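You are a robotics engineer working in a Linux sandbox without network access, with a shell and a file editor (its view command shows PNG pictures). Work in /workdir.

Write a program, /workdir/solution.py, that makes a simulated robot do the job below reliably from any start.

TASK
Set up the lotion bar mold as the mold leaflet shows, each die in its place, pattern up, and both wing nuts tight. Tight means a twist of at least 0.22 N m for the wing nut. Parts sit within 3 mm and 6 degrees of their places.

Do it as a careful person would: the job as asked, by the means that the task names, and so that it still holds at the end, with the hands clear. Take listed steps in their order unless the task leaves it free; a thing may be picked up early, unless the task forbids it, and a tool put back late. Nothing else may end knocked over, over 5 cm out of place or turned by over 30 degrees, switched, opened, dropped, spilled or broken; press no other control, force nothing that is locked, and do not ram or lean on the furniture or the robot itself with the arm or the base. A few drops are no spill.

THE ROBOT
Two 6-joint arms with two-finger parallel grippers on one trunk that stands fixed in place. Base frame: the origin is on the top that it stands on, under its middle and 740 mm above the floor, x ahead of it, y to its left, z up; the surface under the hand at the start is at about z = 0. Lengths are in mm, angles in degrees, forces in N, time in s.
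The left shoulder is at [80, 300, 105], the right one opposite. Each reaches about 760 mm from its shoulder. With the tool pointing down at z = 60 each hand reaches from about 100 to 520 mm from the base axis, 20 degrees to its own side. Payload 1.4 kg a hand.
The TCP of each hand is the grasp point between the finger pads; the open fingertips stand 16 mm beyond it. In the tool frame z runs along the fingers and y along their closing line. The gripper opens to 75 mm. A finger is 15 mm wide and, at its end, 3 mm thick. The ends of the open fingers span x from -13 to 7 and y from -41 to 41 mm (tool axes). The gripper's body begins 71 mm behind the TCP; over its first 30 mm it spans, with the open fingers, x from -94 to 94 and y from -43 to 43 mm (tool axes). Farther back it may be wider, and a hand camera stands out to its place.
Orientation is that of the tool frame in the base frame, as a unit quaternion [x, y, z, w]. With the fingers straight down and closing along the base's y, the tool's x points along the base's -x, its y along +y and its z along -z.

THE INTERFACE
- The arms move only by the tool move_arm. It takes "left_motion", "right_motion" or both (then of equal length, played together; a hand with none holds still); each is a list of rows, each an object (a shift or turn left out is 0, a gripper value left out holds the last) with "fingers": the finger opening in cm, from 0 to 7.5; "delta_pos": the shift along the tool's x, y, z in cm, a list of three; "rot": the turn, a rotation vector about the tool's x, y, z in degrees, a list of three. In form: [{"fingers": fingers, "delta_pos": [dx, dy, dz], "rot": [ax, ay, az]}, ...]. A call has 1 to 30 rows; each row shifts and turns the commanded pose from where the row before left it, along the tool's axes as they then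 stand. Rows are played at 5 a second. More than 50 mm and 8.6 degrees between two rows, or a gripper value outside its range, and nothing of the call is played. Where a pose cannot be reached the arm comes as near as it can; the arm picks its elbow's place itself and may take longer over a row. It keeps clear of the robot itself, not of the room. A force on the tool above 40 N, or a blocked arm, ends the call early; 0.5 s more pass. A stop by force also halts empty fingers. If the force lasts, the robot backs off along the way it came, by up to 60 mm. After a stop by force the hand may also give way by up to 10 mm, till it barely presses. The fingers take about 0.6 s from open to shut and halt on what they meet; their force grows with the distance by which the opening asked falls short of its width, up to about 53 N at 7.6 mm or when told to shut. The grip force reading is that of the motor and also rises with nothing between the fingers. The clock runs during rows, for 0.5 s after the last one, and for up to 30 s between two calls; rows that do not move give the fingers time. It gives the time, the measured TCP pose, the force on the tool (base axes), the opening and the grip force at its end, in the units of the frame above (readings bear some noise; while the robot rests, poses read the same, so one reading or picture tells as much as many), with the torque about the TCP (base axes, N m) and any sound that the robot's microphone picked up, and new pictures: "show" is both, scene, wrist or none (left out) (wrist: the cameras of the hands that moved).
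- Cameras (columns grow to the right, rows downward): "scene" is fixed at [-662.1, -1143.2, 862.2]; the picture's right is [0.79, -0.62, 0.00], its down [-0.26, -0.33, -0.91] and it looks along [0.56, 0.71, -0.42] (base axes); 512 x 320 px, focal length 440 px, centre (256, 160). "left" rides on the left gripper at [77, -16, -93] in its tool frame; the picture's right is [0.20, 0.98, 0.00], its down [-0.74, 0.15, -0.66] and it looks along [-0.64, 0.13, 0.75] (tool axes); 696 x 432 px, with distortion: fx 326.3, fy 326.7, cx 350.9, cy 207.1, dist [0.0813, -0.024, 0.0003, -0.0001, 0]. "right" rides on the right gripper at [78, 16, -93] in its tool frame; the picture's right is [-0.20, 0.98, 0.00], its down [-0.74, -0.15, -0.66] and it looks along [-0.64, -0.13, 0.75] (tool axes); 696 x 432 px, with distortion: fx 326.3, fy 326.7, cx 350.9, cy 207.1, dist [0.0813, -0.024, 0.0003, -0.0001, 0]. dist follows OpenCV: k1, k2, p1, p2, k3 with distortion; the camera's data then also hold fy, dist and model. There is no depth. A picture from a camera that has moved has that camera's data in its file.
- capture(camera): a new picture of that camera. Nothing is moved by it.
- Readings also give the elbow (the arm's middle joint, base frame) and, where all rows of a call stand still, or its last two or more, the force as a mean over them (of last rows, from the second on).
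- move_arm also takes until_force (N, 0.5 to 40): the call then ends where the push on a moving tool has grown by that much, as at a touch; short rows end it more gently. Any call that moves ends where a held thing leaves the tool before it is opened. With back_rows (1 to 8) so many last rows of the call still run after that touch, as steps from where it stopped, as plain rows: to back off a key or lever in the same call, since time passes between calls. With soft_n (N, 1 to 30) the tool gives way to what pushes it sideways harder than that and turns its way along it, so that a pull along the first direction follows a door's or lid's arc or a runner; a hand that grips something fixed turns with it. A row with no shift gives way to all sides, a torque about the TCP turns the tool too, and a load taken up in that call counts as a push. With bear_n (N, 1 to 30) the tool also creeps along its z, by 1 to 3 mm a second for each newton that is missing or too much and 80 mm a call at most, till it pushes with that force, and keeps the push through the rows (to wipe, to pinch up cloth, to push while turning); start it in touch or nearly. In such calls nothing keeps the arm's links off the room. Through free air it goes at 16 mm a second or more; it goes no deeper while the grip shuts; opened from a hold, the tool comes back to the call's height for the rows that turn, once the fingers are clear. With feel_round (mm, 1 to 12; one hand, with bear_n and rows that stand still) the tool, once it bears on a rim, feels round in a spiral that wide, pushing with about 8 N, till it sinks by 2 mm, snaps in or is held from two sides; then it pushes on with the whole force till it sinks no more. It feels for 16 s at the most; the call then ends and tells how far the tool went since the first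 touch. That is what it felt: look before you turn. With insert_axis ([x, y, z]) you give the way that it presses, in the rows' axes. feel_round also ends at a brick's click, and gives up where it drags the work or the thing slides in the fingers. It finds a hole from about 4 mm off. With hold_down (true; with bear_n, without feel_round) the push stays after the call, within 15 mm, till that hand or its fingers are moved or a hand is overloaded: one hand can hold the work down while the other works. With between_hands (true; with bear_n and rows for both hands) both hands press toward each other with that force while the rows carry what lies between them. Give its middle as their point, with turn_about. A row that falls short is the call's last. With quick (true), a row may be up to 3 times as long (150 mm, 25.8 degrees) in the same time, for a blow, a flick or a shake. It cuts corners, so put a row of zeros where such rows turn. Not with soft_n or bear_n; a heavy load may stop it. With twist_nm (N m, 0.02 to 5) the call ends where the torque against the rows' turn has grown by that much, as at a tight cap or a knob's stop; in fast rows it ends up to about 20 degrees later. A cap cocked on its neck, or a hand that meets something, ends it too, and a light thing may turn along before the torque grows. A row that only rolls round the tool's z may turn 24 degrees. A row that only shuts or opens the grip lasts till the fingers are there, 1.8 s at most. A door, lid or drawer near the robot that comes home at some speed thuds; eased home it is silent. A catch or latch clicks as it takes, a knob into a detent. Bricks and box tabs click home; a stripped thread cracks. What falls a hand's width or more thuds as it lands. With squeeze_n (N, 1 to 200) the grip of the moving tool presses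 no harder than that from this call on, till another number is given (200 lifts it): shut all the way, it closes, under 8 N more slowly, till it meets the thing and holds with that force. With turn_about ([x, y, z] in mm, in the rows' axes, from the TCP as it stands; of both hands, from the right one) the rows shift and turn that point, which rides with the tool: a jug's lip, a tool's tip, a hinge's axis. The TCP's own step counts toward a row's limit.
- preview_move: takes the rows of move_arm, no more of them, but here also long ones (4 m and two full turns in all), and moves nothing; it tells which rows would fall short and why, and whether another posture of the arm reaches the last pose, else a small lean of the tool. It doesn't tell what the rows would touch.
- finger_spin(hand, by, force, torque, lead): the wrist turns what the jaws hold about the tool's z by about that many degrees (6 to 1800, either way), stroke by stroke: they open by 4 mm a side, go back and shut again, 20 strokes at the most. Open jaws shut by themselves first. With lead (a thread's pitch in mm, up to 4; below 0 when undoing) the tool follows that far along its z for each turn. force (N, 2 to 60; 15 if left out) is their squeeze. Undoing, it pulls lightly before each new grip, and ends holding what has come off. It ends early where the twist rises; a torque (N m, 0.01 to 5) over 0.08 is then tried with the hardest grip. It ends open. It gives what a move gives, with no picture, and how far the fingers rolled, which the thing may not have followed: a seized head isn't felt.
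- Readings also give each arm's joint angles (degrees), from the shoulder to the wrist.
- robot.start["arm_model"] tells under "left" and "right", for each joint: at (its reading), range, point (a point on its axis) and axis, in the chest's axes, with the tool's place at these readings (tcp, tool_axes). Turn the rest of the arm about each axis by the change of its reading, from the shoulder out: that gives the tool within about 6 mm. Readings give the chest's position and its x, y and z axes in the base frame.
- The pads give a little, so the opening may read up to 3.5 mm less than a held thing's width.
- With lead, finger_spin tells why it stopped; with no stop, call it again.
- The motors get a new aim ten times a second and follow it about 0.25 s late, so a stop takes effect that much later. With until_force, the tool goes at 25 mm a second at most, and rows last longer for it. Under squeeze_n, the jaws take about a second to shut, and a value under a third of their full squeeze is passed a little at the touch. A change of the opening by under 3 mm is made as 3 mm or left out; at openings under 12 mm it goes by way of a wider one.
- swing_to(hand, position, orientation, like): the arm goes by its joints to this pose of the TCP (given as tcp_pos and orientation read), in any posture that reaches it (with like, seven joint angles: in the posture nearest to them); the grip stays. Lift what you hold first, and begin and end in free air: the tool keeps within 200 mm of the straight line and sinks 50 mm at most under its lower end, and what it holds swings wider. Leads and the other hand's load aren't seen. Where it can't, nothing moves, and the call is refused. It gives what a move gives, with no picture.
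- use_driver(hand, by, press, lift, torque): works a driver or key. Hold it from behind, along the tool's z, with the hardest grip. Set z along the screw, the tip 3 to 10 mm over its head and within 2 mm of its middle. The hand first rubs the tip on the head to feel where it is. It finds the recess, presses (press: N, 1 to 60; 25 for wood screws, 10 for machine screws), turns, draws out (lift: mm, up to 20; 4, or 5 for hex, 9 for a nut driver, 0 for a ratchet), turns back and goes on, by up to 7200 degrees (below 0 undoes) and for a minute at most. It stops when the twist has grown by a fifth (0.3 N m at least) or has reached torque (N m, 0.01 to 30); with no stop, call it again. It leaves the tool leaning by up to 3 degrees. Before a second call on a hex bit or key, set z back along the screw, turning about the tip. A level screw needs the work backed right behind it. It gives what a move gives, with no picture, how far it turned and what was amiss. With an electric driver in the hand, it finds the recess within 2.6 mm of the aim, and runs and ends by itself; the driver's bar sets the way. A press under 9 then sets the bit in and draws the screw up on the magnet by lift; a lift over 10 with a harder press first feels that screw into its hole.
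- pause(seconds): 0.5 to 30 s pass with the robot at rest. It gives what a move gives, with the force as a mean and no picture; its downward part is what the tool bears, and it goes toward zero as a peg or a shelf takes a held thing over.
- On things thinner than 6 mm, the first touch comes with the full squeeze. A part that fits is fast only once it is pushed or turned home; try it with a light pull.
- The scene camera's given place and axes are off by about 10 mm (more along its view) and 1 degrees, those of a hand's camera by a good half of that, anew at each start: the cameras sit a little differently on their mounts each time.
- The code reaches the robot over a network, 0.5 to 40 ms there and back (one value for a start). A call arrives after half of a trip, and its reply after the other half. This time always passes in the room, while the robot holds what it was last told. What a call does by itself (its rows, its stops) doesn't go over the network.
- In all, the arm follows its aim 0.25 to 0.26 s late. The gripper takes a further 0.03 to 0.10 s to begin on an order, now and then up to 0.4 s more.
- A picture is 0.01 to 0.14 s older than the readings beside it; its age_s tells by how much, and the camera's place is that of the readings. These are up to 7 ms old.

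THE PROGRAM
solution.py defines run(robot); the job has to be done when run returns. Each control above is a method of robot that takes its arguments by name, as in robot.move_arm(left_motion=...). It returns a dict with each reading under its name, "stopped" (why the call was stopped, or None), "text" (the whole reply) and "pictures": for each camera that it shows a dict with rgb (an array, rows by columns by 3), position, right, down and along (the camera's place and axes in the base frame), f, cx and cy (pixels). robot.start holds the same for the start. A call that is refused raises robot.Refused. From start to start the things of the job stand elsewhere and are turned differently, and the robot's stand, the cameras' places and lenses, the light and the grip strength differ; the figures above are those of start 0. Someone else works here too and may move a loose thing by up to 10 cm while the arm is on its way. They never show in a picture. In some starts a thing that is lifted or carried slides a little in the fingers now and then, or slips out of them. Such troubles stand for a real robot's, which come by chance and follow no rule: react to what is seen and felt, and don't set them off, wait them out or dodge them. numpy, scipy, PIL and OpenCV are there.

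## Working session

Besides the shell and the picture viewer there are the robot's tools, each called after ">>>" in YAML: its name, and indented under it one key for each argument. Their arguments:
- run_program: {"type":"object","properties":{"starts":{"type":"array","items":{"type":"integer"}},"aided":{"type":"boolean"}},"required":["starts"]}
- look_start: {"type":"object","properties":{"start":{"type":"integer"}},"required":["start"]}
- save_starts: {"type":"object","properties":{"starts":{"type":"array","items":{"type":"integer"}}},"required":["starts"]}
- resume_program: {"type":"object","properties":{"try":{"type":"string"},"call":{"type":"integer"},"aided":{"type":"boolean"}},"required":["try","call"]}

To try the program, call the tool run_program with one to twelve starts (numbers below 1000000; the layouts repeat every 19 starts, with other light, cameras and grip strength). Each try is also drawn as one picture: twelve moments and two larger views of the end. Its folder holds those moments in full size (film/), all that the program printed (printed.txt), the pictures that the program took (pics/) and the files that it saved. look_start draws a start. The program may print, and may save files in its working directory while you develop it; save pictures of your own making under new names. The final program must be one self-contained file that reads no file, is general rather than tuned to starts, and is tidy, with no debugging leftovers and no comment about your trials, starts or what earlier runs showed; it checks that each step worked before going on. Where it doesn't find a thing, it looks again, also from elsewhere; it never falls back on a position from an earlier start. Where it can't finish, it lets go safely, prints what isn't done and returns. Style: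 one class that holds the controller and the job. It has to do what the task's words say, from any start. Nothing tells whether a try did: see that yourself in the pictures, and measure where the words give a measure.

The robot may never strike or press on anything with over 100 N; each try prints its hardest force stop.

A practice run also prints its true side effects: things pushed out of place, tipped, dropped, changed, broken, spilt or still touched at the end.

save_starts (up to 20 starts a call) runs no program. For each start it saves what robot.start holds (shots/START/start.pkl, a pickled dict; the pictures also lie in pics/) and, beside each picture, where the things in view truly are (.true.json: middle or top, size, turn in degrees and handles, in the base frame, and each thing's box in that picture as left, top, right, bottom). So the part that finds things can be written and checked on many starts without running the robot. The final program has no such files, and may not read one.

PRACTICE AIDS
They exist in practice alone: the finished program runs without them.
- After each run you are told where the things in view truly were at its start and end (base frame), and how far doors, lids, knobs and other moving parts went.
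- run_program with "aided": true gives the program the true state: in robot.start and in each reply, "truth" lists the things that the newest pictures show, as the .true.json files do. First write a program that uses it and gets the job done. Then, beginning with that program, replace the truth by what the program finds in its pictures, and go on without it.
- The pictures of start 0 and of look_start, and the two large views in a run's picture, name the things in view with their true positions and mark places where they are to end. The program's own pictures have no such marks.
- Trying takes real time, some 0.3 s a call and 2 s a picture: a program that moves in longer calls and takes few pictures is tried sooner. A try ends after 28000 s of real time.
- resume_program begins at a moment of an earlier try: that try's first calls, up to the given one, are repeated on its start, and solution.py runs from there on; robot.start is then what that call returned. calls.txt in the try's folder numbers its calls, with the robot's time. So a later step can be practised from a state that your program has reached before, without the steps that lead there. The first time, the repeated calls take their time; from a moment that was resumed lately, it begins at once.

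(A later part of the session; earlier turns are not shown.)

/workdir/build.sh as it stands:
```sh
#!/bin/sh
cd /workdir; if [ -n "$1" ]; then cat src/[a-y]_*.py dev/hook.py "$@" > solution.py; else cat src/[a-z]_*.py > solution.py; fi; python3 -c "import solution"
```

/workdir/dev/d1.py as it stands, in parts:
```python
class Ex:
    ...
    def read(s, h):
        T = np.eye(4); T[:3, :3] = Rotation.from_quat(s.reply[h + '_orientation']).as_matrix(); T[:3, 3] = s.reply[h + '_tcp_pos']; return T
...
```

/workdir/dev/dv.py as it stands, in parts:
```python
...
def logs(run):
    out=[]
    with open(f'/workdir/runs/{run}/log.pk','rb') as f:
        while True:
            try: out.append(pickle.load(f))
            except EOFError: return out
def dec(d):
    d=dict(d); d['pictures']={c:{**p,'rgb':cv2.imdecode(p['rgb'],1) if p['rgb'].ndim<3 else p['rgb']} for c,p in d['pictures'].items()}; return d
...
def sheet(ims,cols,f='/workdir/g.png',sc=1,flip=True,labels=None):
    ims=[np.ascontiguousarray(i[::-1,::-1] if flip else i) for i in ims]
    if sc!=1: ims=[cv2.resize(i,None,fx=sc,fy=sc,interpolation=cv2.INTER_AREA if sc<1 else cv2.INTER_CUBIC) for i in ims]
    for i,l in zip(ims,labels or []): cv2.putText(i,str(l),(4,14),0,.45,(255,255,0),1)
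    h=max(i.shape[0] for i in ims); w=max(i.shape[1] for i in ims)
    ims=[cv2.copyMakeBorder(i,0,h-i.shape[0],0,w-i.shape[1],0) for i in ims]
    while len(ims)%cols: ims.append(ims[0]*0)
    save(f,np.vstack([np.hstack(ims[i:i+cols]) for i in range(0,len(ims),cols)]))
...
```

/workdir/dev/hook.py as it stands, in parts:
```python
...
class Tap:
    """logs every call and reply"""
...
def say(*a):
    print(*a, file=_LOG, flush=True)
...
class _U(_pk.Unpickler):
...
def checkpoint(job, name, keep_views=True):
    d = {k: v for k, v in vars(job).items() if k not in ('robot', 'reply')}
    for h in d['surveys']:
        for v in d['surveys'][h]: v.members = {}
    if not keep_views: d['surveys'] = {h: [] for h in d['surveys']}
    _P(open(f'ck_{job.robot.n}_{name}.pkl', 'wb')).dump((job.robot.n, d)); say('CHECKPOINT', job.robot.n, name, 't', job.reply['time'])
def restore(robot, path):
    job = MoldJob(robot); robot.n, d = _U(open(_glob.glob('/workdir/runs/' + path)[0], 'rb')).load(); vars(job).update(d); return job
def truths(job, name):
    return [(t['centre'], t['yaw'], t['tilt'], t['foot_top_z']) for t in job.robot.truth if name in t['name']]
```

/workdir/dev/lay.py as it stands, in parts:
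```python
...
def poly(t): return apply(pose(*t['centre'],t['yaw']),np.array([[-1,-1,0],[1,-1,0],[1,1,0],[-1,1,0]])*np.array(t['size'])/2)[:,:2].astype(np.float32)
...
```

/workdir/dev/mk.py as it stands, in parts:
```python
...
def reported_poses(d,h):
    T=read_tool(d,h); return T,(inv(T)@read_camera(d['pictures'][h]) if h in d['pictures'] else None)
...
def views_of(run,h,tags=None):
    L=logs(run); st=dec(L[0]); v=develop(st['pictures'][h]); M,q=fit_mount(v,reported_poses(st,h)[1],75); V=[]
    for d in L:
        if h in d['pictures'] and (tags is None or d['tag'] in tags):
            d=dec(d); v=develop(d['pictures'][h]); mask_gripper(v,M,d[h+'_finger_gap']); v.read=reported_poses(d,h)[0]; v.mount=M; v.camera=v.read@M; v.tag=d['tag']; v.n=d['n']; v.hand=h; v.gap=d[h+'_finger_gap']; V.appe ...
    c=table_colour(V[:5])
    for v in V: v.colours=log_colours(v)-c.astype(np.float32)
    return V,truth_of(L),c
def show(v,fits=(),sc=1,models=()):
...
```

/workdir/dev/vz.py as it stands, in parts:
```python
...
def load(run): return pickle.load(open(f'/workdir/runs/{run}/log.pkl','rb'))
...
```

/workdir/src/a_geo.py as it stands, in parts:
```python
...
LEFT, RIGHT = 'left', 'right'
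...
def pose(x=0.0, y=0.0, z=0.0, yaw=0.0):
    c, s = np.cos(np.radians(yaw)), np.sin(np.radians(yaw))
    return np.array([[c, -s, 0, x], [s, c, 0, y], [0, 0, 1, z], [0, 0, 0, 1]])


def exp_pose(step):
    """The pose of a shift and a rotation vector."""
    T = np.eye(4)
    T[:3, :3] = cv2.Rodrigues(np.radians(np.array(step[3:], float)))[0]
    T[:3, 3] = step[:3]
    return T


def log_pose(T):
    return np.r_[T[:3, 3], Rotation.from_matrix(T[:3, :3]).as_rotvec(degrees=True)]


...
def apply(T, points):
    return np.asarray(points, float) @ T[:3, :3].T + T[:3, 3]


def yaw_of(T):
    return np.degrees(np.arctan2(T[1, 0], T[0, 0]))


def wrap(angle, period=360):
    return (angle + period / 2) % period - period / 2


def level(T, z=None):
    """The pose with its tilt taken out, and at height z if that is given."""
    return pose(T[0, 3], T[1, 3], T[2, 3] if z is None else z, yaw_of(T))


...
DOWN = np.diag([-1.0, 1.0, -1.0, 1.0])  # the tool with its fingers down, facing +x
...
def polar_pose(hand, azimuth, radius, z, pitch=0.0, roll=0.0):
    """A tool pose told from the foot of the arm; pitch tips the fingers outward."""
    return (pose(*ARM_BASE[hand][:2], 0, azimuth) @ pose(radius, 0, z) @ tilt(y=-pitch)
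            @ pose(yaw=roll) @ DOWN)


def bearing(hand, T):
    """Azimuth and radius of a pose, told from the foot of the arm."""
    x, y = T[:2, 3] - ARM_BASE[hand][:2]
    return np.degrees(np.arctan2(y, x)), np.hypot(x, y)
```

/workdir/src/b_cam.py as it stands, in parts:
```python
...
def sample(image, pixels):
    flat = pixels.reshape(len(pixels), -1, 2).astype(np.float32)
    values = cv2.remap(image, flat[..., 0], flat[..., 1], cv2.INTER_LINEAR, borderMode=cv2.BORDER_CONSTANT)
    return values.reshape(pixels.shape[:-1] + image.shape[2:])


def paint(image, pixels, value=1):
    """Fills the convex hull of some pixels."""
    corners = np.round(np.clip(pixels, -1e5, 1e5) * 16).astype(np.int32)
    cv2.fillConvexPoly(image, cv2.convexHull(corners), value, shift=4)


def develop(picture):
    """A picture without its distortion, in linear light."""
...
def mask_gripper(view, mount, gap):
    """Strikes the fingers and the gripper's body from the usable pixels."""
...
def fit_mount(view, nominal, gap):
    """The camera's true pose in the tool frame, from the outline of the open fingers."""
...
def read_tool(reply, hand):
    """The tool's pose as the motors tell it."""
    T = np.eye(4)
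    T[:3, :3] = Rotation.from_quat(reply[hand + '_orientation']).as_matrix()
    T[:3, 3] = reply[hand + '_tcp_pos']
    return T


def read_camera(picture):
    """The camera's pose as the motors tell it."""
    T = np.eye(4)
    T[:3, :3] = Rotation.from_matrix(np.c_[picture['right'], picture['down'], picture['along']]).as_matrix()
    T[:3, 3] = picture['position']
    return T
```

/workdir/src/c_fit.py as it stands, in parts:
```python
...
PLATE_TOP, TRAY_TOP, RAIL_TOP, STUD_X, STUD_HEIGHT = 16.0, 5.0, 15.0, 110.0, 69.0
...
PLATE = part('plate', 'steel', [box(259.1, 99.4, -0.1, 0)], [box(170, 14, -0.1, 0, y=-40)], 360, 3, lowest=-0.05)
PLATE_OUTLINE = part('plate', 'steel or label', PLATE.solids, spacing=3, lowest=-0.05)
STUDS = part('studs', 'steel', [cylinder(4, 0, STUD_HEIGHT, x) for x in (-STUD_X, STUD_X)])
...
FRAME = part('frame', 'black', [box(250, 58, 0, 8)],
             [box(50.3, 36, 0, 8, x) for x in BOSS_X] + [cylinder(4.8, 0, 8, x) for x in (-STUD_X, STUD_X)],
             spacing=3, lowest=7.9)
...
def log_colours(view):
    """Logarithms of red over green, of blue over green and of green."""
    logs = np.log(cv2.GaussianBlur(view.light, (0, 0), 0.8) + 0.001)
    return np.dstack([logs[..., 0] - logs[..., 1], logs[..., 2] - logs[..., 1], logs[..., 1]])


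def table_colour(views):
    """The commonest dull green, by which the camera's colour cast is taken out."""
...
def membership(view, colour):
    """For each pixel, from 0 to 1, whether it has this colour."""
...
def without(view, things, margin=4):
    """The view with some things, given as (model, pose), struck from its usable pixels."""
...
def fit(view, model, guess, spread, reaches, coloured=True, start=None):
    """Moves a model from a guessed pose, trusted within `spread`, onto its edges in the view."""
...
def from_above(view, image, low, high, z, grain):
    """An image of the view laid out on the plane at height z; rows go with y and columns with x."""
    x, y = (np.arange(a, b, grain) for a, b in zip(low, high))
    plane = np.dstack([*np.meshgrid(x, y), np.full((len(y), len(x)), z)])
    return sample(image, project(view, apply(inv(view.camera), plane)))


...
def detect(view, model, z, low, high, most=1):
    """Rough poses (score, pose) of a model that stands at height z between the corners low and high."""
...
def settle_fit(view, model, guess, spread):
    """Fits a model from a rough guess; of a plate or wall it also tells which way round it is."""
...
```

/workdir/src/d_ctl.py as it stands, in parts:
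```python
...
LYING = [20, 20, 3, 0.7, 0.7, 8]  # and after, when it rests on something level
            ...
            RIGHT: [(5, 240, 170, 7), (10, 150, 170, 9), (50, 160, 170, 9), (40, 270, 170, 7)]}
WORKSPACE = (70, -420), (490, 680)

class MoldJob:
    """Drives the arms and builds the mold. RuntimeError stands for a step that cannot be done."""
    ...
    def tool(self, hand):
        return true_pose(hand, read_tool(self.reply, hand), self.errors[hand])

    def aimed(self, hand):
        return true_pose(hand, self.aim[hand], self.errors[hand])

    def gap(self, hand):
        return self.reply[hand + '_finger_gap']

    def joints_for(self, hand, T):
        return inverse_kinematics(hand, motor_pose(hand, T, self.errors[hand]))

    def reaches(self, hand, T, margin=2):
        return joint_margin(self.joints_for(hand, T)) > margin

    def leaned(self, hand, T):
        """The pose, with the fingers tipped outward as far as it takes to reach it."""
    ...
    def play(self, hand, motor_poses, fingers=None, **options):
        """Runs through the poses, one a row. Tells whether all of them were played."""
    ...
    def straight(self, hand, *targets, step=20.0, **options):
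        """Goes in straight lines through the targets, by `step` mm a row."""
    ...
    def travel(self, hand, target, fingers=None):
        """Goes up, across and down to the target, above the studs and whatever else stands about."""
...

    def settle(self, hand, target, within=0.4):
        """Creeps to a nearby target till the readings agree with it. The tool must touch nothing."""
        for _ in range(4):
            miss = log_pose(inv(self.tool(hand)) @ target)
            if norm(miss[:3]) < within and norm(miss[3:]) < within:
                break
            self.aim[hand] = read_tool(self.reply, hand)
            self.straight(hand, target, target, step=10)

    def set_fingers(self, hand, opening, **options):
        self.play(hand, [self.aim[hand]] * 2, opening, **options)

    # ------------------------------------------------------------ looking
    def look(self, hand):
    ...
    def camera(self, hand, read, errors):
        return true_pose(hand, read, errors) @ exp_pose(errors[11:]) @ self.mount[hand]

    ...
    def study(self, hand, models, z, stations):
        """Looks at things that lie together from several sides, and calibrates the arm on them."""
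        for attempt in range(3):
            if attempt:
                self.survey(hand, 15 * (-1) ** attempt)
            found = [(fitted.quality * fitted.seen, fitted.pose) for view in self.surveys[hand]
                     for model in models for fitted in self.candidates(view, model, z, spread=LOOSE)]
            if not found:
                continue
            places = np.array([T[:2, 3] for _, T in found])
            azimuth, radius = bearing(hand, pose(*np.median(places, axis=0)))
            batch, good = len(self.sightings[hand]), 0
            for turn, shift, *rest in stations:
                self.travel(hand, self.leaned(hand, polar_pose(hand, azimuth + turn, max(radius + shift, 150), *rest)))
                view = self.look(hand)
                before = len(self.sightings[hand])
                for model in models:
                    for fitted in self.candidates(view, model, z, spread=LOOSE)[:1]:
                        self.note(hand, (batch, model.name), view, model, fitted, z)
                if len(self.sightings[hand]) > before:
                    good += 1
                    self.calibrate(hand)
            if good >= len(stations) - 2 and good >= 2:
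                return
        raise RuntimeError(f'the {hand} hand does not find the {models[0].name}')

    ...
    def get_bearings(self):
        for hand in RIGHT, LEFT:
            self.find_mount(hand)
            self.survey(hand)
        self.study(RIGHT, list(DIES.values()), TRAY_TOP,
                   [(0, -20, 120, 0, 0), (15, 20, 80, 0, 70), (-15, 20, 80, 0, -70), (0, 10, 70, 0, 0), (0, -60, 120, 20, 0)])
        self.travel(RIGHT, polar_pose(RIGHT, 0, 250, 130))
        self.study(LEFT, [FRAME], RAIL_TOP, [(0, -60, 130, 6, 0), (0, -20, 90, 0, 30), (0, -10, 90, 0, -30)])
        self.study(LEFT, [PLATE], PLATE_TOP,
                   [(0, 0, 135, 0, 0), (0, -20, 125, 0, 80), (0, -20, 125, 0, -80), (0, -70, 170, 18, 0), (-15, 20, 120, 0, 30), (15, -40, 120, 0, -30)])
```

View /workdir/g.png

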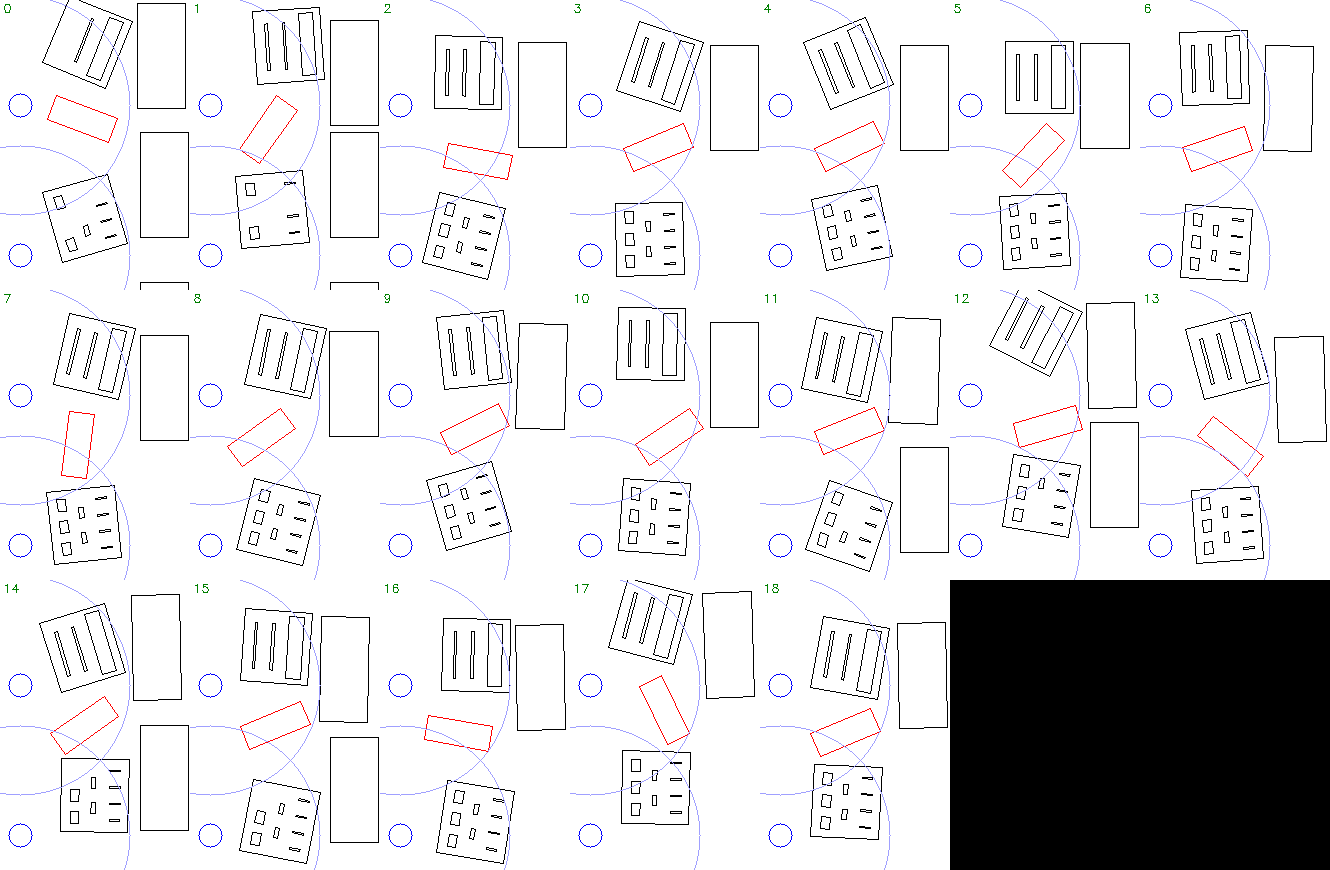

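```bash
cd /workdir; cat >> dev/hook.py <<'E'
def state(job, h, T=None, note=''):
    r = job.reply; t = job.tool(h)
    say(note, 'n', job.robot.n, 'pos', t[:3, 3], 'lag', (log_pose(inv(T) @ t) if T is not None else log_pose(inv(job.aimed(h)) @ t)), 'F', np.array(r[h + '_contact_force']), 'M', np.array(r[h + '_ft_torque']), 'gap', r[h + '_finger_gap'], r[h + '_grip_force'], r['stopped'] or '')
def guarded(f):
    def run(robot):
        try: f(Tap(robot))
        except Exception: say(_tb.format_exc()); print('FAILED')
    return run
E
cat > dev/x2.py <<'E'
@guarded
def run(robot):
    job = restore(robot, '010_start20/ck_*_cal.pkl'); h = LEFT
    s = job.sightings[h][-1]; P = level(job.camera(h, s.read, job.errors[h]) @ s.seen, PLATE_TOP)
    for turn in (70, -40):
        G = min((P @ pose(0, 0, 11.5, y) @ DOWN for y in (0, 180)), key=lambda G: abs(job.joints_for(h, G)[5]) + abs(job.joints_for(h, G @ pose(yaw=-turn))[5]))
        say(job.joints_for(h, G), job.joints_for(h, G @ pose(yaw=-turn)))
        job.travel(h, pose(z=40) @ G, 43)
        f = fit(job.look(h), PLATE, P, LYING, [8, 4, 3, 2]); say('fit', f.quality, f.seen, log_pose(inv(P) @ f.pose), truths(job, 'plate'))
        G = level(f.pose, PLATE_TOP) @ inv(P) @ G
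        job.straight(h, pose(z=10) @ G); job.settle(h, pose(z=10) @ G); state(job, h)
        job.straight(h, G, step=5); state(job, h); job.look(h)
        job.set_fingers(h, 0); state(job, h)
        for k in range(1, 3):
            job.straight(h, G @ pose(yaw=-turn * k / 2), step=4); state(job, h); v = job.look(h); say(truths(job, 'plate'))
        P = P @ inv(P) @ job.tool(h) @ inv(G) @ P
        job.aim[h] = read_tool(job.reply, h)
        job.set_fingers(h, 43); state(job, h)
        job.straight(h, pose(z=40) @ job.aimed(h))
        f = fit(job.look(h), PLATE, level(P, PLATE_TOP), LYING, [16, 8, 4, 3, 2]); say('fit', f.quality, f.seen, log_pose(inv(P) @ f.pose), truths(job, 'plate')); P = level(f.pose, PLATE_TOP)
        break
E
./build.sh dev/x2.py
```

```text
(no output)
```

>>> resume_program:
  try: "010_start20"
  call: 81
  aided: true

```text
start 20: the program ran to its end; ended at 129 s after 0 calls; force stops 0; side effects: none; picture: runs/011_start20/film.png
truly, at the start (base frame, mm): mold plate middle [293.0, 201.0, 43.0], turned 55.0 degrees; honeycomb die middle [230.0, -126.0, 12.0], turned -85.0 degrees; flower die middle [238.0, -213.0, 12.0], turned -85.0 degrees; leaf die middle [222.0, -38.0, 12.0], turned -85.0 degrees; grooved side wall middle [290.0, 531.0, 28.0], turned -86.0 degrees; grooved side wall middle [360.0, 536.0, 28.0], turned -86.0 degrees; divider middle [380.0, -13.0, 25.0], turned -85.0 degrees; divider middle [386.0, -78.0, 25.0], turned -85.0 degrees; divider middle [392.0, -144.0, 25.0], turned -85.0 degrees; divider middle [398.0, -210.0, 25.0], turned -85.0 degrees; clamp frame middle [450.0, 543.0, 19.0], turned -86.0 degrees; wing nut middle [300.0, -69.0, 16.0], turned -85.0 degrees; wing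 nut middle [309.0, -169.0, 16.0], turned -85.0 degrees; mold die tray middle [309.0, -118.0, 7.0], turned -85.0 degrees; mold leaflet middle [637.0, 430.0, 133.0], turned -90.0 degrees; mold wall tray middle [375.0, 537.0, 8.0], turned -86.0 degrees
truly, at the end (base frame, mm): mold plate middle [293.0, 201.0, 43.0], turned 55.0 degrees; honeycomb die middle [230.0, -126.0, 12.0], turned -85.0 degrees; flower die middle [238.0, -213.0, 12.0], turned -85.0 degrees; leaf die middle [222.0, -38.0, 12.0], turned -85.0 degrees; grooved side wall middle [290.0, 531.0, 28.0], turned -86.0 degrees; grooved side wall middle [360.0, 536.0, 28.0], turned -86.0 degrees; divider middle [380.0, -13.0, 25.0], turned -85.0 degrees; divider middle [386.0, -78.0, 25.0], turned -85.0 degrees; divider middle [392.0, -144.0, 25.0], turned -85.0 degrees; divider middle [398.0, -210.0, 25.0], turned -85.0 degrees; clamp frame middle [450.0, 543.0, 19.0], turned -86.0 degrees; wing nut middle [300.0, -69.0, 16.0], turned -85.0 degrees; wing nut middle [309.0, -169.0, 16.0], turned -85.0 degrees; mold die tray middle [309.0, -118.0, 7.0], turned -85.0 degrees; mold wall tray middle [375.0, 537.0, 8.0], turned -86.0 degrees; mold leaflet middle [637.0, 430.0, 133.0], turned -90.0 degrees
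FAILED
```

```bash
cd /workdir; cat runs/011_start20/dev.txt
```

```text
Traceback (most recent call last):
  File "solution.py", line 808, in run
    try: f(Tap(robot))
         ~^^^^^^^^^^^^
  File "solution.py", line 813, in run
    job = restore(robot, '010_start20/ck_*_cal.pkl'); h = LEFT
  File "solution.py", line 800, in restore
    job = MoldJob(robot); robot.n, d = _U(open(_glob.glob('/workdir/runs/' + path)[0], 'rb')).load(); vars(job).update(d); return job
  File "solution.py", line 551, in __init__
    self.nominal = {hand: inv(self.aim[hand]) @ read_camera(self.reply['pictures'][hand]) for hand in hands}
                                                            ~~~~~~~~~~~~~~~~~~~~~~^^^^^^
KeyError: 'right'
```

```bash
cd /workdir; python3 - <<'E'
s=open('dev/hook.py').read()
s=s.replace("job = MoldJob(robot); robot.n, d = _U(open(_glob.glob('/workdir/runs/' + path)[0], 'rb')).load(); vars(job).update(d); return job",
"""job = MoldJob.__new__(MoldJob); job.robot = robot; robot.n, d = _U(open(_glob.glob('/workdir/runs/' + path)[0], 'rb')).load(); vars(job).update(d)
    job.reply = robot.pause(seconds=0.5); return job""")
open('dev/hook.py','w').write(s)
E
./build.sh dev/x2.py
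```

```text
(no output)
```

>>> resume_program:
  try: "010_start20"
  call: 81
  aided: true

```text
start 20: the program ran to its end; ended at 147 s after 19 calls; force stops 0; side effects: none; picture: runs/012_start20/film.png
truly, at the start (base frame, mm): mold plate middle [293.0, 201.0, 43.0], turned 55.0 degrees; honeycomb die middle [230.0, -126.0, 12.0], turned -85.0 degrees; flower die middle [238.0, -213.0, 12.0], turned -85.0 degrees; leaf die middle [222.0, -38.0, 12.0], turned -85.0 degrees; grooved side wall middle [290.0, 531.0, 28.0], turned -86.0 degrees; grooved side wall middle [360.0, 536.0, 28.0], turned -86.0 degrees; divider middle [380.0, -13.0, 25.0], turned -85.0 degrees; divider middle [386.0, -78.0, 25.0], turned -85.0 degrees; divider middle [392.0, -144.0, 25.0], turned -85.0 degrees; divider middle [398.0, -210.0, 25.0], turned -85.0 degrees; clamp frame middle [450.0, 543.0, 19.0], turned -86.0 degrees; wing nut middle [300.0, -69.0, 16.0], turned -85.0 degrees; wing nut middle [309.0, -169.0, 16.0], turned -85.0 degrees; mold die tray middle [309.0, -118.0, 7.0], turned -85.0 degrees; mold leaflet middle [637.0, 430.0, 133.0], turned -90.0 degrees; mold wall tray middle [375.0, 537.0, 8.0], turned -86.0 degrees
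truly, at the end (base frame, mm): mold plate middle [294.0, 197.0, 43.0], turned 101.0 degrees; honeycomb die middle [230.0, -126.0, 12.0], turned -85.0 degrees; flower die middle [238.0, -213.0, 12.0], turned -85.0 degrees; leaf die middle [222.0, -38.0, 12.0], turned -85.0 degrees; grooved side wall middle [290.0, 531.0, 28.0], turned -86.0 degrees; grooved side wall middle [360.0, 536.0, 28.0], turned -86.0 degrees; divider middle [380.0, -13.0, 25.0], turned -85.0 degrees; divider middle [386.0, -78.0, 25.0], turned -85.0 degrees; divider middle [392.0, -144.0, 25.0], turned -85.0 degrees; divider middle [398.0, -210.0, 25.0], turned -85.0 degrees; clamp frame middle [450.0, 543.0, 19.0], turned -86.0 degrees; wing nut middle [300.0, -69.0, 16.0], turned -85.0 degrees; wing nut middle [309.0, -169.0, 16.0], turned -85.0 degrees; mold die tray middle [309.0, -118.0, 7.0], turned -85.0 degrees; mold wall tray middle [375.0, 537.0, 8.0], turned -86.0 degrees; stick leaflet middle [637.0, -20.0, 133.0], turned -90.0 degrees
```

```bash
cd /workdir; cat runs/012_start20/dev.txt
```

```text
[ 33.08  -2.   128.97  52.25  89.82 -89.1 ] [ 27.58   7.43 119.1   52.75  89.91 -24.6 ]
fit 0.987012987012987 0.425414364640884 [ 0.09 -0.67 -0.5   0.37  0.21 -0.18] [([293.0, 201.0, 43.0], 55.0, 0, [0.0, 85.0])]
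 n 90 pos [288.01 201.11  37.51] lag [ 0.06  0.64 -0.01  0.07 -0.2   0.16] F [ 0.8 -0.8  0.3] M [ 0.01 -0.02  0.06] gap 43.0 0.1 
 n 91 pos [287.66 201.18  28.26] lag [-0.09  0.32 -0.76  0.07 -0.2   0.16] F [-0.5  0.   1.5] M [0.   0.01 0.04] gap 43.0 0.1 
 n 93 pos [287.87 200.77  27.96] lag [-0.3   0.71 -0.46 -0.04 -0.25  0.26] F [-1.9 -0.5 -0.1] M [-0.23 -0.35 -0.08] gap 34.9 51.2 
 n 94 pos [289.83 202.14  27.95] lag [ 0.72  2.37 -0.45  0.77  0.5   6.84] F [-1.7  1.5  1.1] M [-0.02  0.15 -0.94] gap 38.8 50.8 
[([293.0, 199.0, 43.0], 70.0, 0, [0.0, 85.0])]
 n 96 pos [288.83 203.5   28.6 ] lag [ 0.92  2.31 -1.1   0.48  0.3   6.97] F [-1.2 -0.3  0.1] M [ 0.12 -0.15 -1.12] gap 42.1 50.6 
[([294.0, 198.0, 43.0], 98.0, 0, [0.0, 85.0])]
 n 98 pos [288.63 202.26  28.43] lag [-1.   -0.76  0.18 -0.61 -0.31 -5.17] F [ 0.1 -0.1  1.7] M [-0.16  0.14 -0.25] gap 43.6 5.7 
fit 0.07462686567164178 0.5552486187845304 [-11.16   0.22  -1.33  -0.52   0.34  -1.64] [([294.0, 197.0, 43.0], 101.0, 0, [0.0, 85.0])]
```

```bash
cd /workdir/dev; cat > m1.py <<'E'
from mk import *
from lay import layout,poly
ims=[]
for run in ['008_start20','008_start23','008_start27','008_start28','008_start31','008_start32','008_start35']:
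    lo,hi=(0,-300),(600,520); free=0; seen=0
    for h in (LEFT,RIGHT):
        V,T,c=views_of(run,h,['survey','cal'])
        for v in V:
            free=np.maximum(free,from_above(v,membership(v,'table')*v.clear,lo,hi,0,4)); seen=np.maximum(seen,from_above(v,v.clear,lo,hi,0,4))
    im=np.dstack([seen*(1-free),free,free*0]); im=(im*255).astype(np.uint8)
    for n,l in T.items():
        for t in l:
            if 'tray' in n or 'plate' in n or 'leaflet' in n: cv2.polylines(im,[np.int32((poly(t)-lo)/4)],True,(255,255,255))
    ims.append(im[::-1])
sheet(ims,7,flip=False,sc=1.3)
E
rm -f ../g.png; python3 m1.py
```

```text
(no output)
```

View /workdir/g.png

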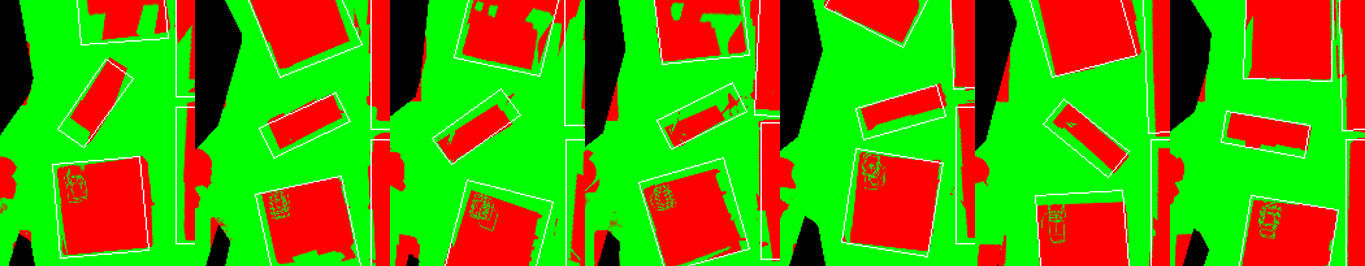

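```bash
cd /workdir; python3 - <<'E'
s=open('src/d_ctl.py').read()
s=s.replace('''    def settle(self, hand, target, within=0.4):
        """Creeps to a nearby target till the readings agree with it. The tool must touch nothing."""
        for _ in range(4):
            miss = log_pose(inv(self.tool(hand)) @ target)
            if norm(miss[:3]) < within and norm(miss[3:]) < within:
                break
            self.aim[hand] = read_tool(self.reply, hand)
            self.straight(hand, target, target, step=10)
''','''    def settle(self, hand, target, within=0.4):
        """Aims off by what the joints lag, till the readings agree with a nearby target."""
        for _ in range(4):
            miss = log_pose(inv(self.tool(hand)) @ target)
            if norm(miss[:3]) < within and norm(miss[3:]) < within:
                break
            self.straight(hand, self.aimed(hand) @ exp_pose(miss), step=10)

    def relax(self, hand):
        """Aims at where the tool is, so that it presses on nothing."""
        self.play(hand, [read_tool(self.reply, hand)]) if False else self.straight(hand, self.tool(hand), step=10)
''')
s=s.replace("self.play(hand, [read_tool(self.reply, hand)]) if False else ","")
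s=s.replace("""                view = self.look(hand)
                before = len""","""                view = self.look(hand)
                self.surveys[hand].append(view)
                before = len""")
s=s.replace("""        self.travel(RIGHT, polar_pose(RIGHT, 0, 250, 130))
""","""        self.park(RIGHT)
""")
s=s.replace("""    def set_fingers(""","""    def park(self, hand):
        self.travel(hand, self.leaned(hand, polar_pose(hand, *PARKING[hand])))

    def set_fingers(""")
s=s.replace("WORKSPACE =","PARKING = {LEFT: (10, 230, 150, 4), RIGHT: (0, 230, 150, 4)}\nWORKSPACE =")
s+='''        last = self.sightings[LEFT][-1]
        self.plate = level(self.camera(LEFT, last.read, self.errors[LEFT]) @ last.seen, PLATE_TOP)
        self.map_table()

    def map_table(self):
        """Maps how far each spot is from all that is not bare table, leaving out the plate."""
        bare = seen = 0.01
        for view in self.surveys[LEFT] + self.surveys[RIGHT]:
            bare += from_above(view, membership(view, 'table') * view.clear, *TABLE, 0, GRAIN)
            seen += from_above(view, view.clear, *TABLE, 0, GRAIN)
        free = cv2.medianBlur(((bare > 0.35 * seen) & (seen > 0.5)).astype(np.uint8), 5)
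        paint(free, (apply(self.plate, PLATE.corners * [1.15, 1.5, 1])[:, :2] - TABLE[0]) / GRAIN)
        self.room = cv2.distanceTransform(np.pad(free, 1), cv2.DIST_L2, 5)[1:-1, 1:-1] * GRAIN

    def room_at(self, points):
        return sample(self.room, (np.reshape(points, (-1, 3))[:, :2] - TABLE[0]) / GRAIN)
'''
s=s.replace("WORKSPACE =","TABLE, GRAIN = ((0, -300), (600, 560)), 4\nWORKSPACE =")
open('src/d_ctl.py','w').write(s)
E
cat > src/e_job.py <<'E'

    # ------------------------------------------------------------ the plate

    def built(self):
        """The things on the plate, as (model, pose)."""
        return [(STUDS, self.plate)] + [(model, self.plate @ seat) for model, seat in self.placed]

    def in_hand(self, hand, view):
        """What the hand holds, as a list of (model, pose) at the time of the view."""
        if not self.held[hand]:
            return []
        model, grip = self.held[hand]
        return [(model, view.camera @ inv(self.mount[hand]) @ grip)]

    def follow_plate(self, view):
        """Fits the plate near where it was. Tells whether it is there."""
        view = without(view, self.built() + self.in_hand(LEFT, view))
        fitted = fit(view, PLATE, level(self.plate, PLATE_TOP), [5, 5, 0.7, 0.3, 0.3, 3], [8, 4, 3, 2, 2])
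        say('   plate', round(fitted.quality, 2), round(fitted.seen, 2), log_pose(inv(self.plate) @ fitted.pose))
        if fitted.quality > 0.75 and fitted.seen > 0.15:
            self.plate = fitted.pose
            return True
        return False

    def find_plate(self):
        """Looks at the whole plate from above, wherever it has got to."""
        for turn, shift in [(0, -20), (0, -60), (15, -20), (-15, -20), (0, 30), (0, -110)]:
            azimuth, radius = bearing(LEFT, self.plate)
            self.travel(LEFT, self.leaned(LEFT, polar_pose(LEFT, azimuth + turn, max(radius + shift, 160), 150, 4)))
            view = self.look(LEFT)
            if self.follow_plate(view):
                return
            view = without(view, self.in_hand(LEFT, view))
            centre = self.plate[:2, 3]
            for score, guess in detect(view, PLATE, PLATE_TOP, centre - 130, centre + 130, most=2):
                fitted = settle_fit(view, PLATE, guess, LYING)
                say('   plate sought', score, fitted.quality, fitted.seen, fitted.pose[:3, 3], yaw_of(fitted.pose))
                if fitted.quality > 0.8 and fitted.seen > 0.4:
                    self.plate = fitted.pose
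                    return
        raise RuntimeError('the plate is not to be found')

    @staticmethod
    def awkwardness(plate):
        """How far the plate is from lying across the left arm, with both studs in easy reach."""
        azimuth, radius = bearing(LEFT, plate)
        return max(0, abs(wrap(yaw_of(plate) - azimuth - 90, 180)) - 6) + max(0, radius - 315, 250 - radius) / 2.5

    def plan_drag(self):
        """The best straight drag by one stud, as tool poses. The plate trails like a cart on a pole."""
        height = max([0] + [seat[2, 3] + model.height for model, seat in self.placed]) + 20
        plans = []
        for side, heading in product((0, 180), range(-110, 111, 10)):
            stud = level(self.plate, PLATE_TOP) @ pose(yaw=side) @ pose(STUD_X)
            step, path = (stud @ pose(yaw=heading))[:2, 0] * 10, [stud]
            for count in range(1, 21):
                swerve = np.degrees((path[-1][:2, 1] @ step) / POLE)
                path.append(pose(*step) @ path[-1] @ pose(yaw=swerve))
                plate = path[-1] @ pose(-STUD_X)
                if self.room_at(apply(plate, PLATE_OUTLINE.points[::4])).min() < min(3 * count, 12):
                    break
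                plans.append((self.awkwardness(plate) + 0.1 * count, path[:]))
        for _, path in sorted(plans, key=lambda plan: plan[0]):
            for roll in sorted(range(0, 360, 30), key=lambda roll: abs(self.joints_for(LEFT, path[len(path) // 2] @ pose(yaw=roll) @ DOWN)[5])):
                poses = [T @ pose(0, 0, height, roll) @ DOWN for T in path]
                if all(self.reaches(LEFT, T, 6) for T in (poses[0], poses[-1], poses[len(path) // 2])):
                    return poses
                break
        raise RuntimeError('there is no room to move the plate')

    def set_plate(self):
        """Drags the plate by its studs till the left arm can do every step on it."""
        for _ in range(7):
            if self.awkwardness(self.plate) < 9:
                return
            poses, before = self.plan_drag(), self.plate
            self.travel(LEFT, self.leaned(LEFT, pose(z=PLATE_TOP + STUD_HEIGHT + 25 - poses[0][2, 3]) @ poses[0]), 50)
            if self.follow_plate(self.look(LEFT)) and self.straight(LEFT, poses[0], step=15):
                self.set_fingers(LEFT, 0)
                if self.gap(LEFT) > 3:
                    self.straight(LEFT, *poses[1:], step=8)
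                    state(self, LEFT, poses[-1], 'dragged')
                    for _ in range(2):
                        lag = poses[-1][:2, 3] - self.tool(LEFT)[:2, 3]
                        self.straight(LEFT, pose(*lag) @ self.aimed(LEFT), step=8)
                        state(self, LEFT, poses[-1], 'dragged')
                    self.plate = level(poses[-1] @ inv(poses[0]) @ before, PLATE_TOP)
                    self.relax(LEFT)
                self.set_fingers(LEFT, 50)
            say('planned', self.plate[:3, 3], yaw_of(self.plate), self.awkwardness(self.plate))
            self.find_plate()
            say('found', self.plate[:3, 3], yaw_of(self.plate), self.awkwardness(self.plate))
        raise RuntimeError('the plate cannot be brought within reach')
E
python3 - <<'E'
s=open('/workdir/src/d_ctl.py').read()
s=s.replace("WORKSPACE =","POLE = 160.0  # from a stud to the point about which the plate turns when that stud is dragged\nWORKSPACE =")
open('/workdir/src/d_ctl.py','w').write(s)
E
cat > dev/x1.py <<'E'
@guarded
def run(robot):
    job = MoldJob(robot); job.get_bearings()
    for h in (LEFT, RIGHT): say(h, job.errors[h], len(job.sightings[h]))
    cv2.imwrite('room.png', np.clip(job.room * 3, 0, 255).astype(np.uint8)[::-1])
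    checkpoint(job, 'cal', False)
    say('start', job.plate[:3, 3], yaw_of(job.plate), job.awkwardness(job.plate))
    job.set_plate()
    checkpoint(job, 'plate', False)
E
./build.sh dev/x1.py
```

```text
(no output)
```

>>> run_program:
  starts: [21,19]
  aided: true

```text
start 21: the program ran to its end; ended at 121 s after 75 calls; force stops 0; side effects: none; picture: runs/013_start21/film.png
truly, at the start (base frame, mm): mold plate middle [371.0, 74.0, 43.0], turned 169.0 degrees; honeycomb die middle [238.0, -203.0, 12.0], turned -104.0 degrees; flower die middle [216.0, -288.0, 12.0], turned -104.0 degrees; leaf die middle [259.0, -118.0, 12.0], turned -104.0 degrees; grooved side wall middle [249.0, 430.0, 28.0], turned -91.0 degrees; grooved side wall middle [319.0, 429.0, 28.0], turned -91.0 degrees; divider middle [417.0, -147.0, 25.0], turned -104.0 degrees; divider middle [401.0, -211.0, 25.0], turned -104.0 degrees; divider middle [384.0, -275.0, 25.0], turned -104.0 degrees; divider middle [368.0, -339.0, 25.0], turned -104.0 degrees; clamp frame middle [409.0, 427.0, 19.0], turned -91.0 degrees; wing nut middle [323.0, -173.0, 16.0], turned -104.0 degrees; wing nut middle [298.0, -270.0, 16.0], turned -104.0 degrees; mold die tray middle [315.0, -223.0, 7.0], turned -104.0 degrees; mold wall tray middle [334.0, 429.0, 8.0], turned -91.0 degrees; mold leaflet middle [629.0, 339.0, 133.0], turned -90.0 degrees
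truly, at the end (base frame, mm): mold plate middle [219.0, 11.0, 43.0], turned -161.0 degrees; honeycomb die middle [238.0, -203.0, 12.0], turned -104.0 degrees; flower die middle [216.0, -288.0, 12.0], turned -104.0 degrees; leaf die middle [259.0, -118.0, 12.0], turned -104.0 degrees; grooved side wall middle [249.0, 430.0, 28.0], turned -91.0 degrees; grooved side wall middle [319.0, 429.0, 28.0], turned -91.0 degrees; divider middle [417.0, -147.0, 25.0], turned -104.0 degrees; divider middle [401.0, -211.0, 25.0], turned -104.0 degrees; divider middle [384.0, -275.0, 25.0], turned -104.0 degrees; divider middle [368.0, -339.0, 25.0], turned -104.0 degrees; clamp frame middle [409.0, 427.0, 19.0], turned -91.0 degrees; wing nut middle [323.0, -173.0, 16.0], turned -104.0 degrees; wing nut middle [298.0, -270.0, 16.0], turned -104.0 degrees; mold die tray middle [315.0, -223.0, 7.0], turned -104.0 degrees; stick leaflet middle [637.0, -120.0, 133.0], turned -90.0 degrees; mold wall tray middle [334.0, 429.0, 8.0], turned -91.0 degrees

start 19: the program ran to its end; ended at 90 s after 59 calls; force stops 0; side effects: none; picture: runs/013_start19/film.png
truly, at the start (base frame, mm): mold plate middle [310.0, 244.0, 43.0], turned -21.0 degrees; honeycomb die middle [242.0, -175.0, 12.0], turned -74.0 degrees; flower die middle [266.0, -259.0, 12.0], turned -74.0 degrees; leaf die middle [218.0, -90.0, 12.0], turned -74.0 degrees; grooved side wall middle [251.0, 583.0, 28.0], turned -112.0 degrees; grooved side wall middle [316.0, 557.0, 28.0], turned -112.0 degrees; divider middle [369.0, -36.0, 25.0], turned -74.0 degrees; divider middle [387.0, -99.0, 25.0], turned -74.0 degrees; divider middle [405.0, -163.0, 25.0], turned -74.0 degrees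; divider middle [423.0, -226.0, 25.0], turned -74.0 degrees; clamp frame middle [400.0, 523.0, 19.0], turned -112.0 degrees; mold die tray middle [319.0, -153.0, 7.0], turned -74.0 degrees; mold wall tray middle [330.0, 552.0, 8.0], turned -112.0 degrees; mold leaflet middle [625.0, 495.0, 133.0], turned -90.0 degrees; stick leaflet middle [637.0, -20.0, 133.0], turned -90.0 degrees; box leaflet middle [637.0, -620.0, 133.0], turned -90.0 degrees
truly, at the end (base frame, mm): mold plate middle [310.0, 244.0, 43.0], turned -21.0 degrees; honeycomb die middle [242.0, -175.0, 12.0], turned -74.0 degrees; flower die middle [266.0, -259.0, 12.0], turned -74.0 degrees; leaf die middle [218.0, -90.0, 12.0], turned -74.0 degrees; grooved side wall middle [251.0, 583.0, 28.0], turned -112.0 degrees; grooved side wall middle [316.0, 557.0, 28.0], turned -112.0 degrees; divider middle [369.0, -36.0, 25.0], turned -74.0 degrees; divider middle [387.0, -99.0, 25.0], turned -74.0 degrees; divider middle [405.0, -163.0, 25.0], turned -74.0 degrees; divider middle [423.0, -226.0, 25.0], turned -74.0 degrees; clamp frame middle [400.0, 523.0, 19.0], turned -112.0 degrees; wing nut middle [300.0, -106.0, 16.0], turned -74.0 degrees; wing nut middle [327.0, -202.0, 16.0], turned -74.0 degrees; mold die tray middle [319.0, -153.0, 7.0], turned -74.0 degrees; mold wall tray middle [330.0, 552.0, 8.0], turned -112.0 degrees; mold leaflet middle [625.0, 495.0, 133.0], turned -90.0 degrees
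FAILED
```

```bash
cd /workdir; cat runs/013_start*/dev.txt
```

```text
Traceback (most recent call last):
  File "solution.py", line 928, in run
    try: f(Tap(robot))
         ~^^^^^^^^^^^^
  File "solution.py", line 933, in run
    job = MoldJob(robot); job.get_bearings()
                          ~~~~~~~~~~~~~~~~^^
  File "solution.py", line 771, in get_bearings
    self.study(LEFT, [FRAME], RAIL_TOP, [(0, -60, 130, 6, 0), (0, -20, 90, 0, 30), (0, -10, 90, 0, -30)])
    ~~~~~~~~~~^^^^^^^^^^^^^^^^^^^^^^^^^^^^^^^^^^^^^^^^^^^^^^^^^^^^^^^^^^^^^^^^^^^^^^^^^^^^^^^^^^^^^^^^^^^
  File "solution.py", line 748, in study
    raise RuntimeError(f'the {hand} hand does not find the {models[0].name}')
RuntimeError: the left hand does not find the frame

left [ 0.    0.08 -0.08  0.61 -1.52 -4.19  0.45  0.03 -4.39  0.25 -0.88 -0.42  0.14 -0.03 -0.13 -0.23 -0.12] 8
right [ 0.    0.67 -1.34 -1.87 -0.66  3.32 -0.24 -0.1   0.89 -0.08  0.06 -0.37  0.06 -0.14  0.16 -0.23 -0.04] 11
CHECKPOINT 61 cal t 97.8
start [366.09  74.05  16.  ] 169.08753298695342 84.65988441850106
   plate 1.0 0.83 [ 0.25 -1.19 -0.9  -0.06 -0.21 -0.13]
dragged n 68 pos [112.29 -23.8   34.26] lag [ 0.36  1.99  1.74 -0.38  0.34  0.94] F [ 3.3  5.9 -5.1] M [-0.23  0.53 -0.06] gap 7.8 51.9 
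dragged n 69 pos [111.59 -24.98  34.24] lag [-0.45  0.88  1.76 -0.48  0.41  0.94] F [ 2.   7.1 -7.5] M [-0.24  0.4   0.  ] gap 7.6 52.1 
dragged n 70 pos [110.49 -26.07  34.51] lag [-1.01 -0.56  1.49 -0.45  0.25  0.94] F [ 4.2  4.1 -4.2] M [-0.35  0.54  0.  ] gap 7.6 52.5 
planned [211.55  18.79  16.  ] -156.5854560231892 1.778696092123596
   plate 0.99 0.75 [ 0.01  5.68 -0.   -0.04 -0.18 -4.19]
found [213.79  13.57  16.  ] -160.78009602366328 7.054195020934924
CHECKPOINT 75 plate t 121.3
```

```bash
cd /workdir/dev; cat > f1.py <<'E'
from mk import *
L=logs('013_start19'); st=dec(L[0]); h=LEFT; N=reported_poses(st,h)[1]
P=[dec(d)['pictures'][h] for d in L[1:] if h in d['pictures']]
M,q=fit_mount(develop(P[0]),N,75); V=[]
for p in P:
    v=develop(p); mask_gripper(v,M,75); v.camera=read_camera(p)@inv(N)@M; V.append(v)
c=table_colour(V[1:6]); ims=[]
for i,v in enumerate(V):
    v.colours=(log_colours(v)-c).astype(np.float32)
    F=[(s,settle_fit(v,FRAME,g,[30,30,20,4,4,8])) for s,g in detect(v,FRAME,15,(70,-420),(490,680),most=5)]
    print(i,[(round(s,2),round(f.quality,2),round(f.seen,2),f.pose[:3,3].round()) for s,f in F if s>.25])
    if i in (4,5,9,10): ims.append(show(v,[f for s,f in F if s>.25]))
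sheet(ims,2,sc=.8)
E
rm -f ../g.png; python3 f1.py
```

```text
0 []
1 []
2 []
3 []
4 [(0.26, np.float64(0.84), np.float64(0.84), array([397., 496.,  -5.]))]
5 [(0.36, np.float64(0.88), np.float64(0.97), array([394., 501.,   2.]))]
6 []
7 []
8 []
9 [(0.26, np.float64(0.88), np.float64(0.95), array([397., 504.,  -2.]))]
10 [(0.35, np.float64(0.86), np.float64(0.73), array([396., 510.,   5.]))]
11 [(0.29, np.float64(0.96), np.float64(0.47), array([411., 527.,  14.]))]
12 []
13 [(0.39, np.float64(0.93), np.float64(0.95), array([409., 521.,  10.]))]
14 []
15 [(0.26, np.float64(0.78), np.float64(0.66), array([398., 498.,  -0.]))]
```

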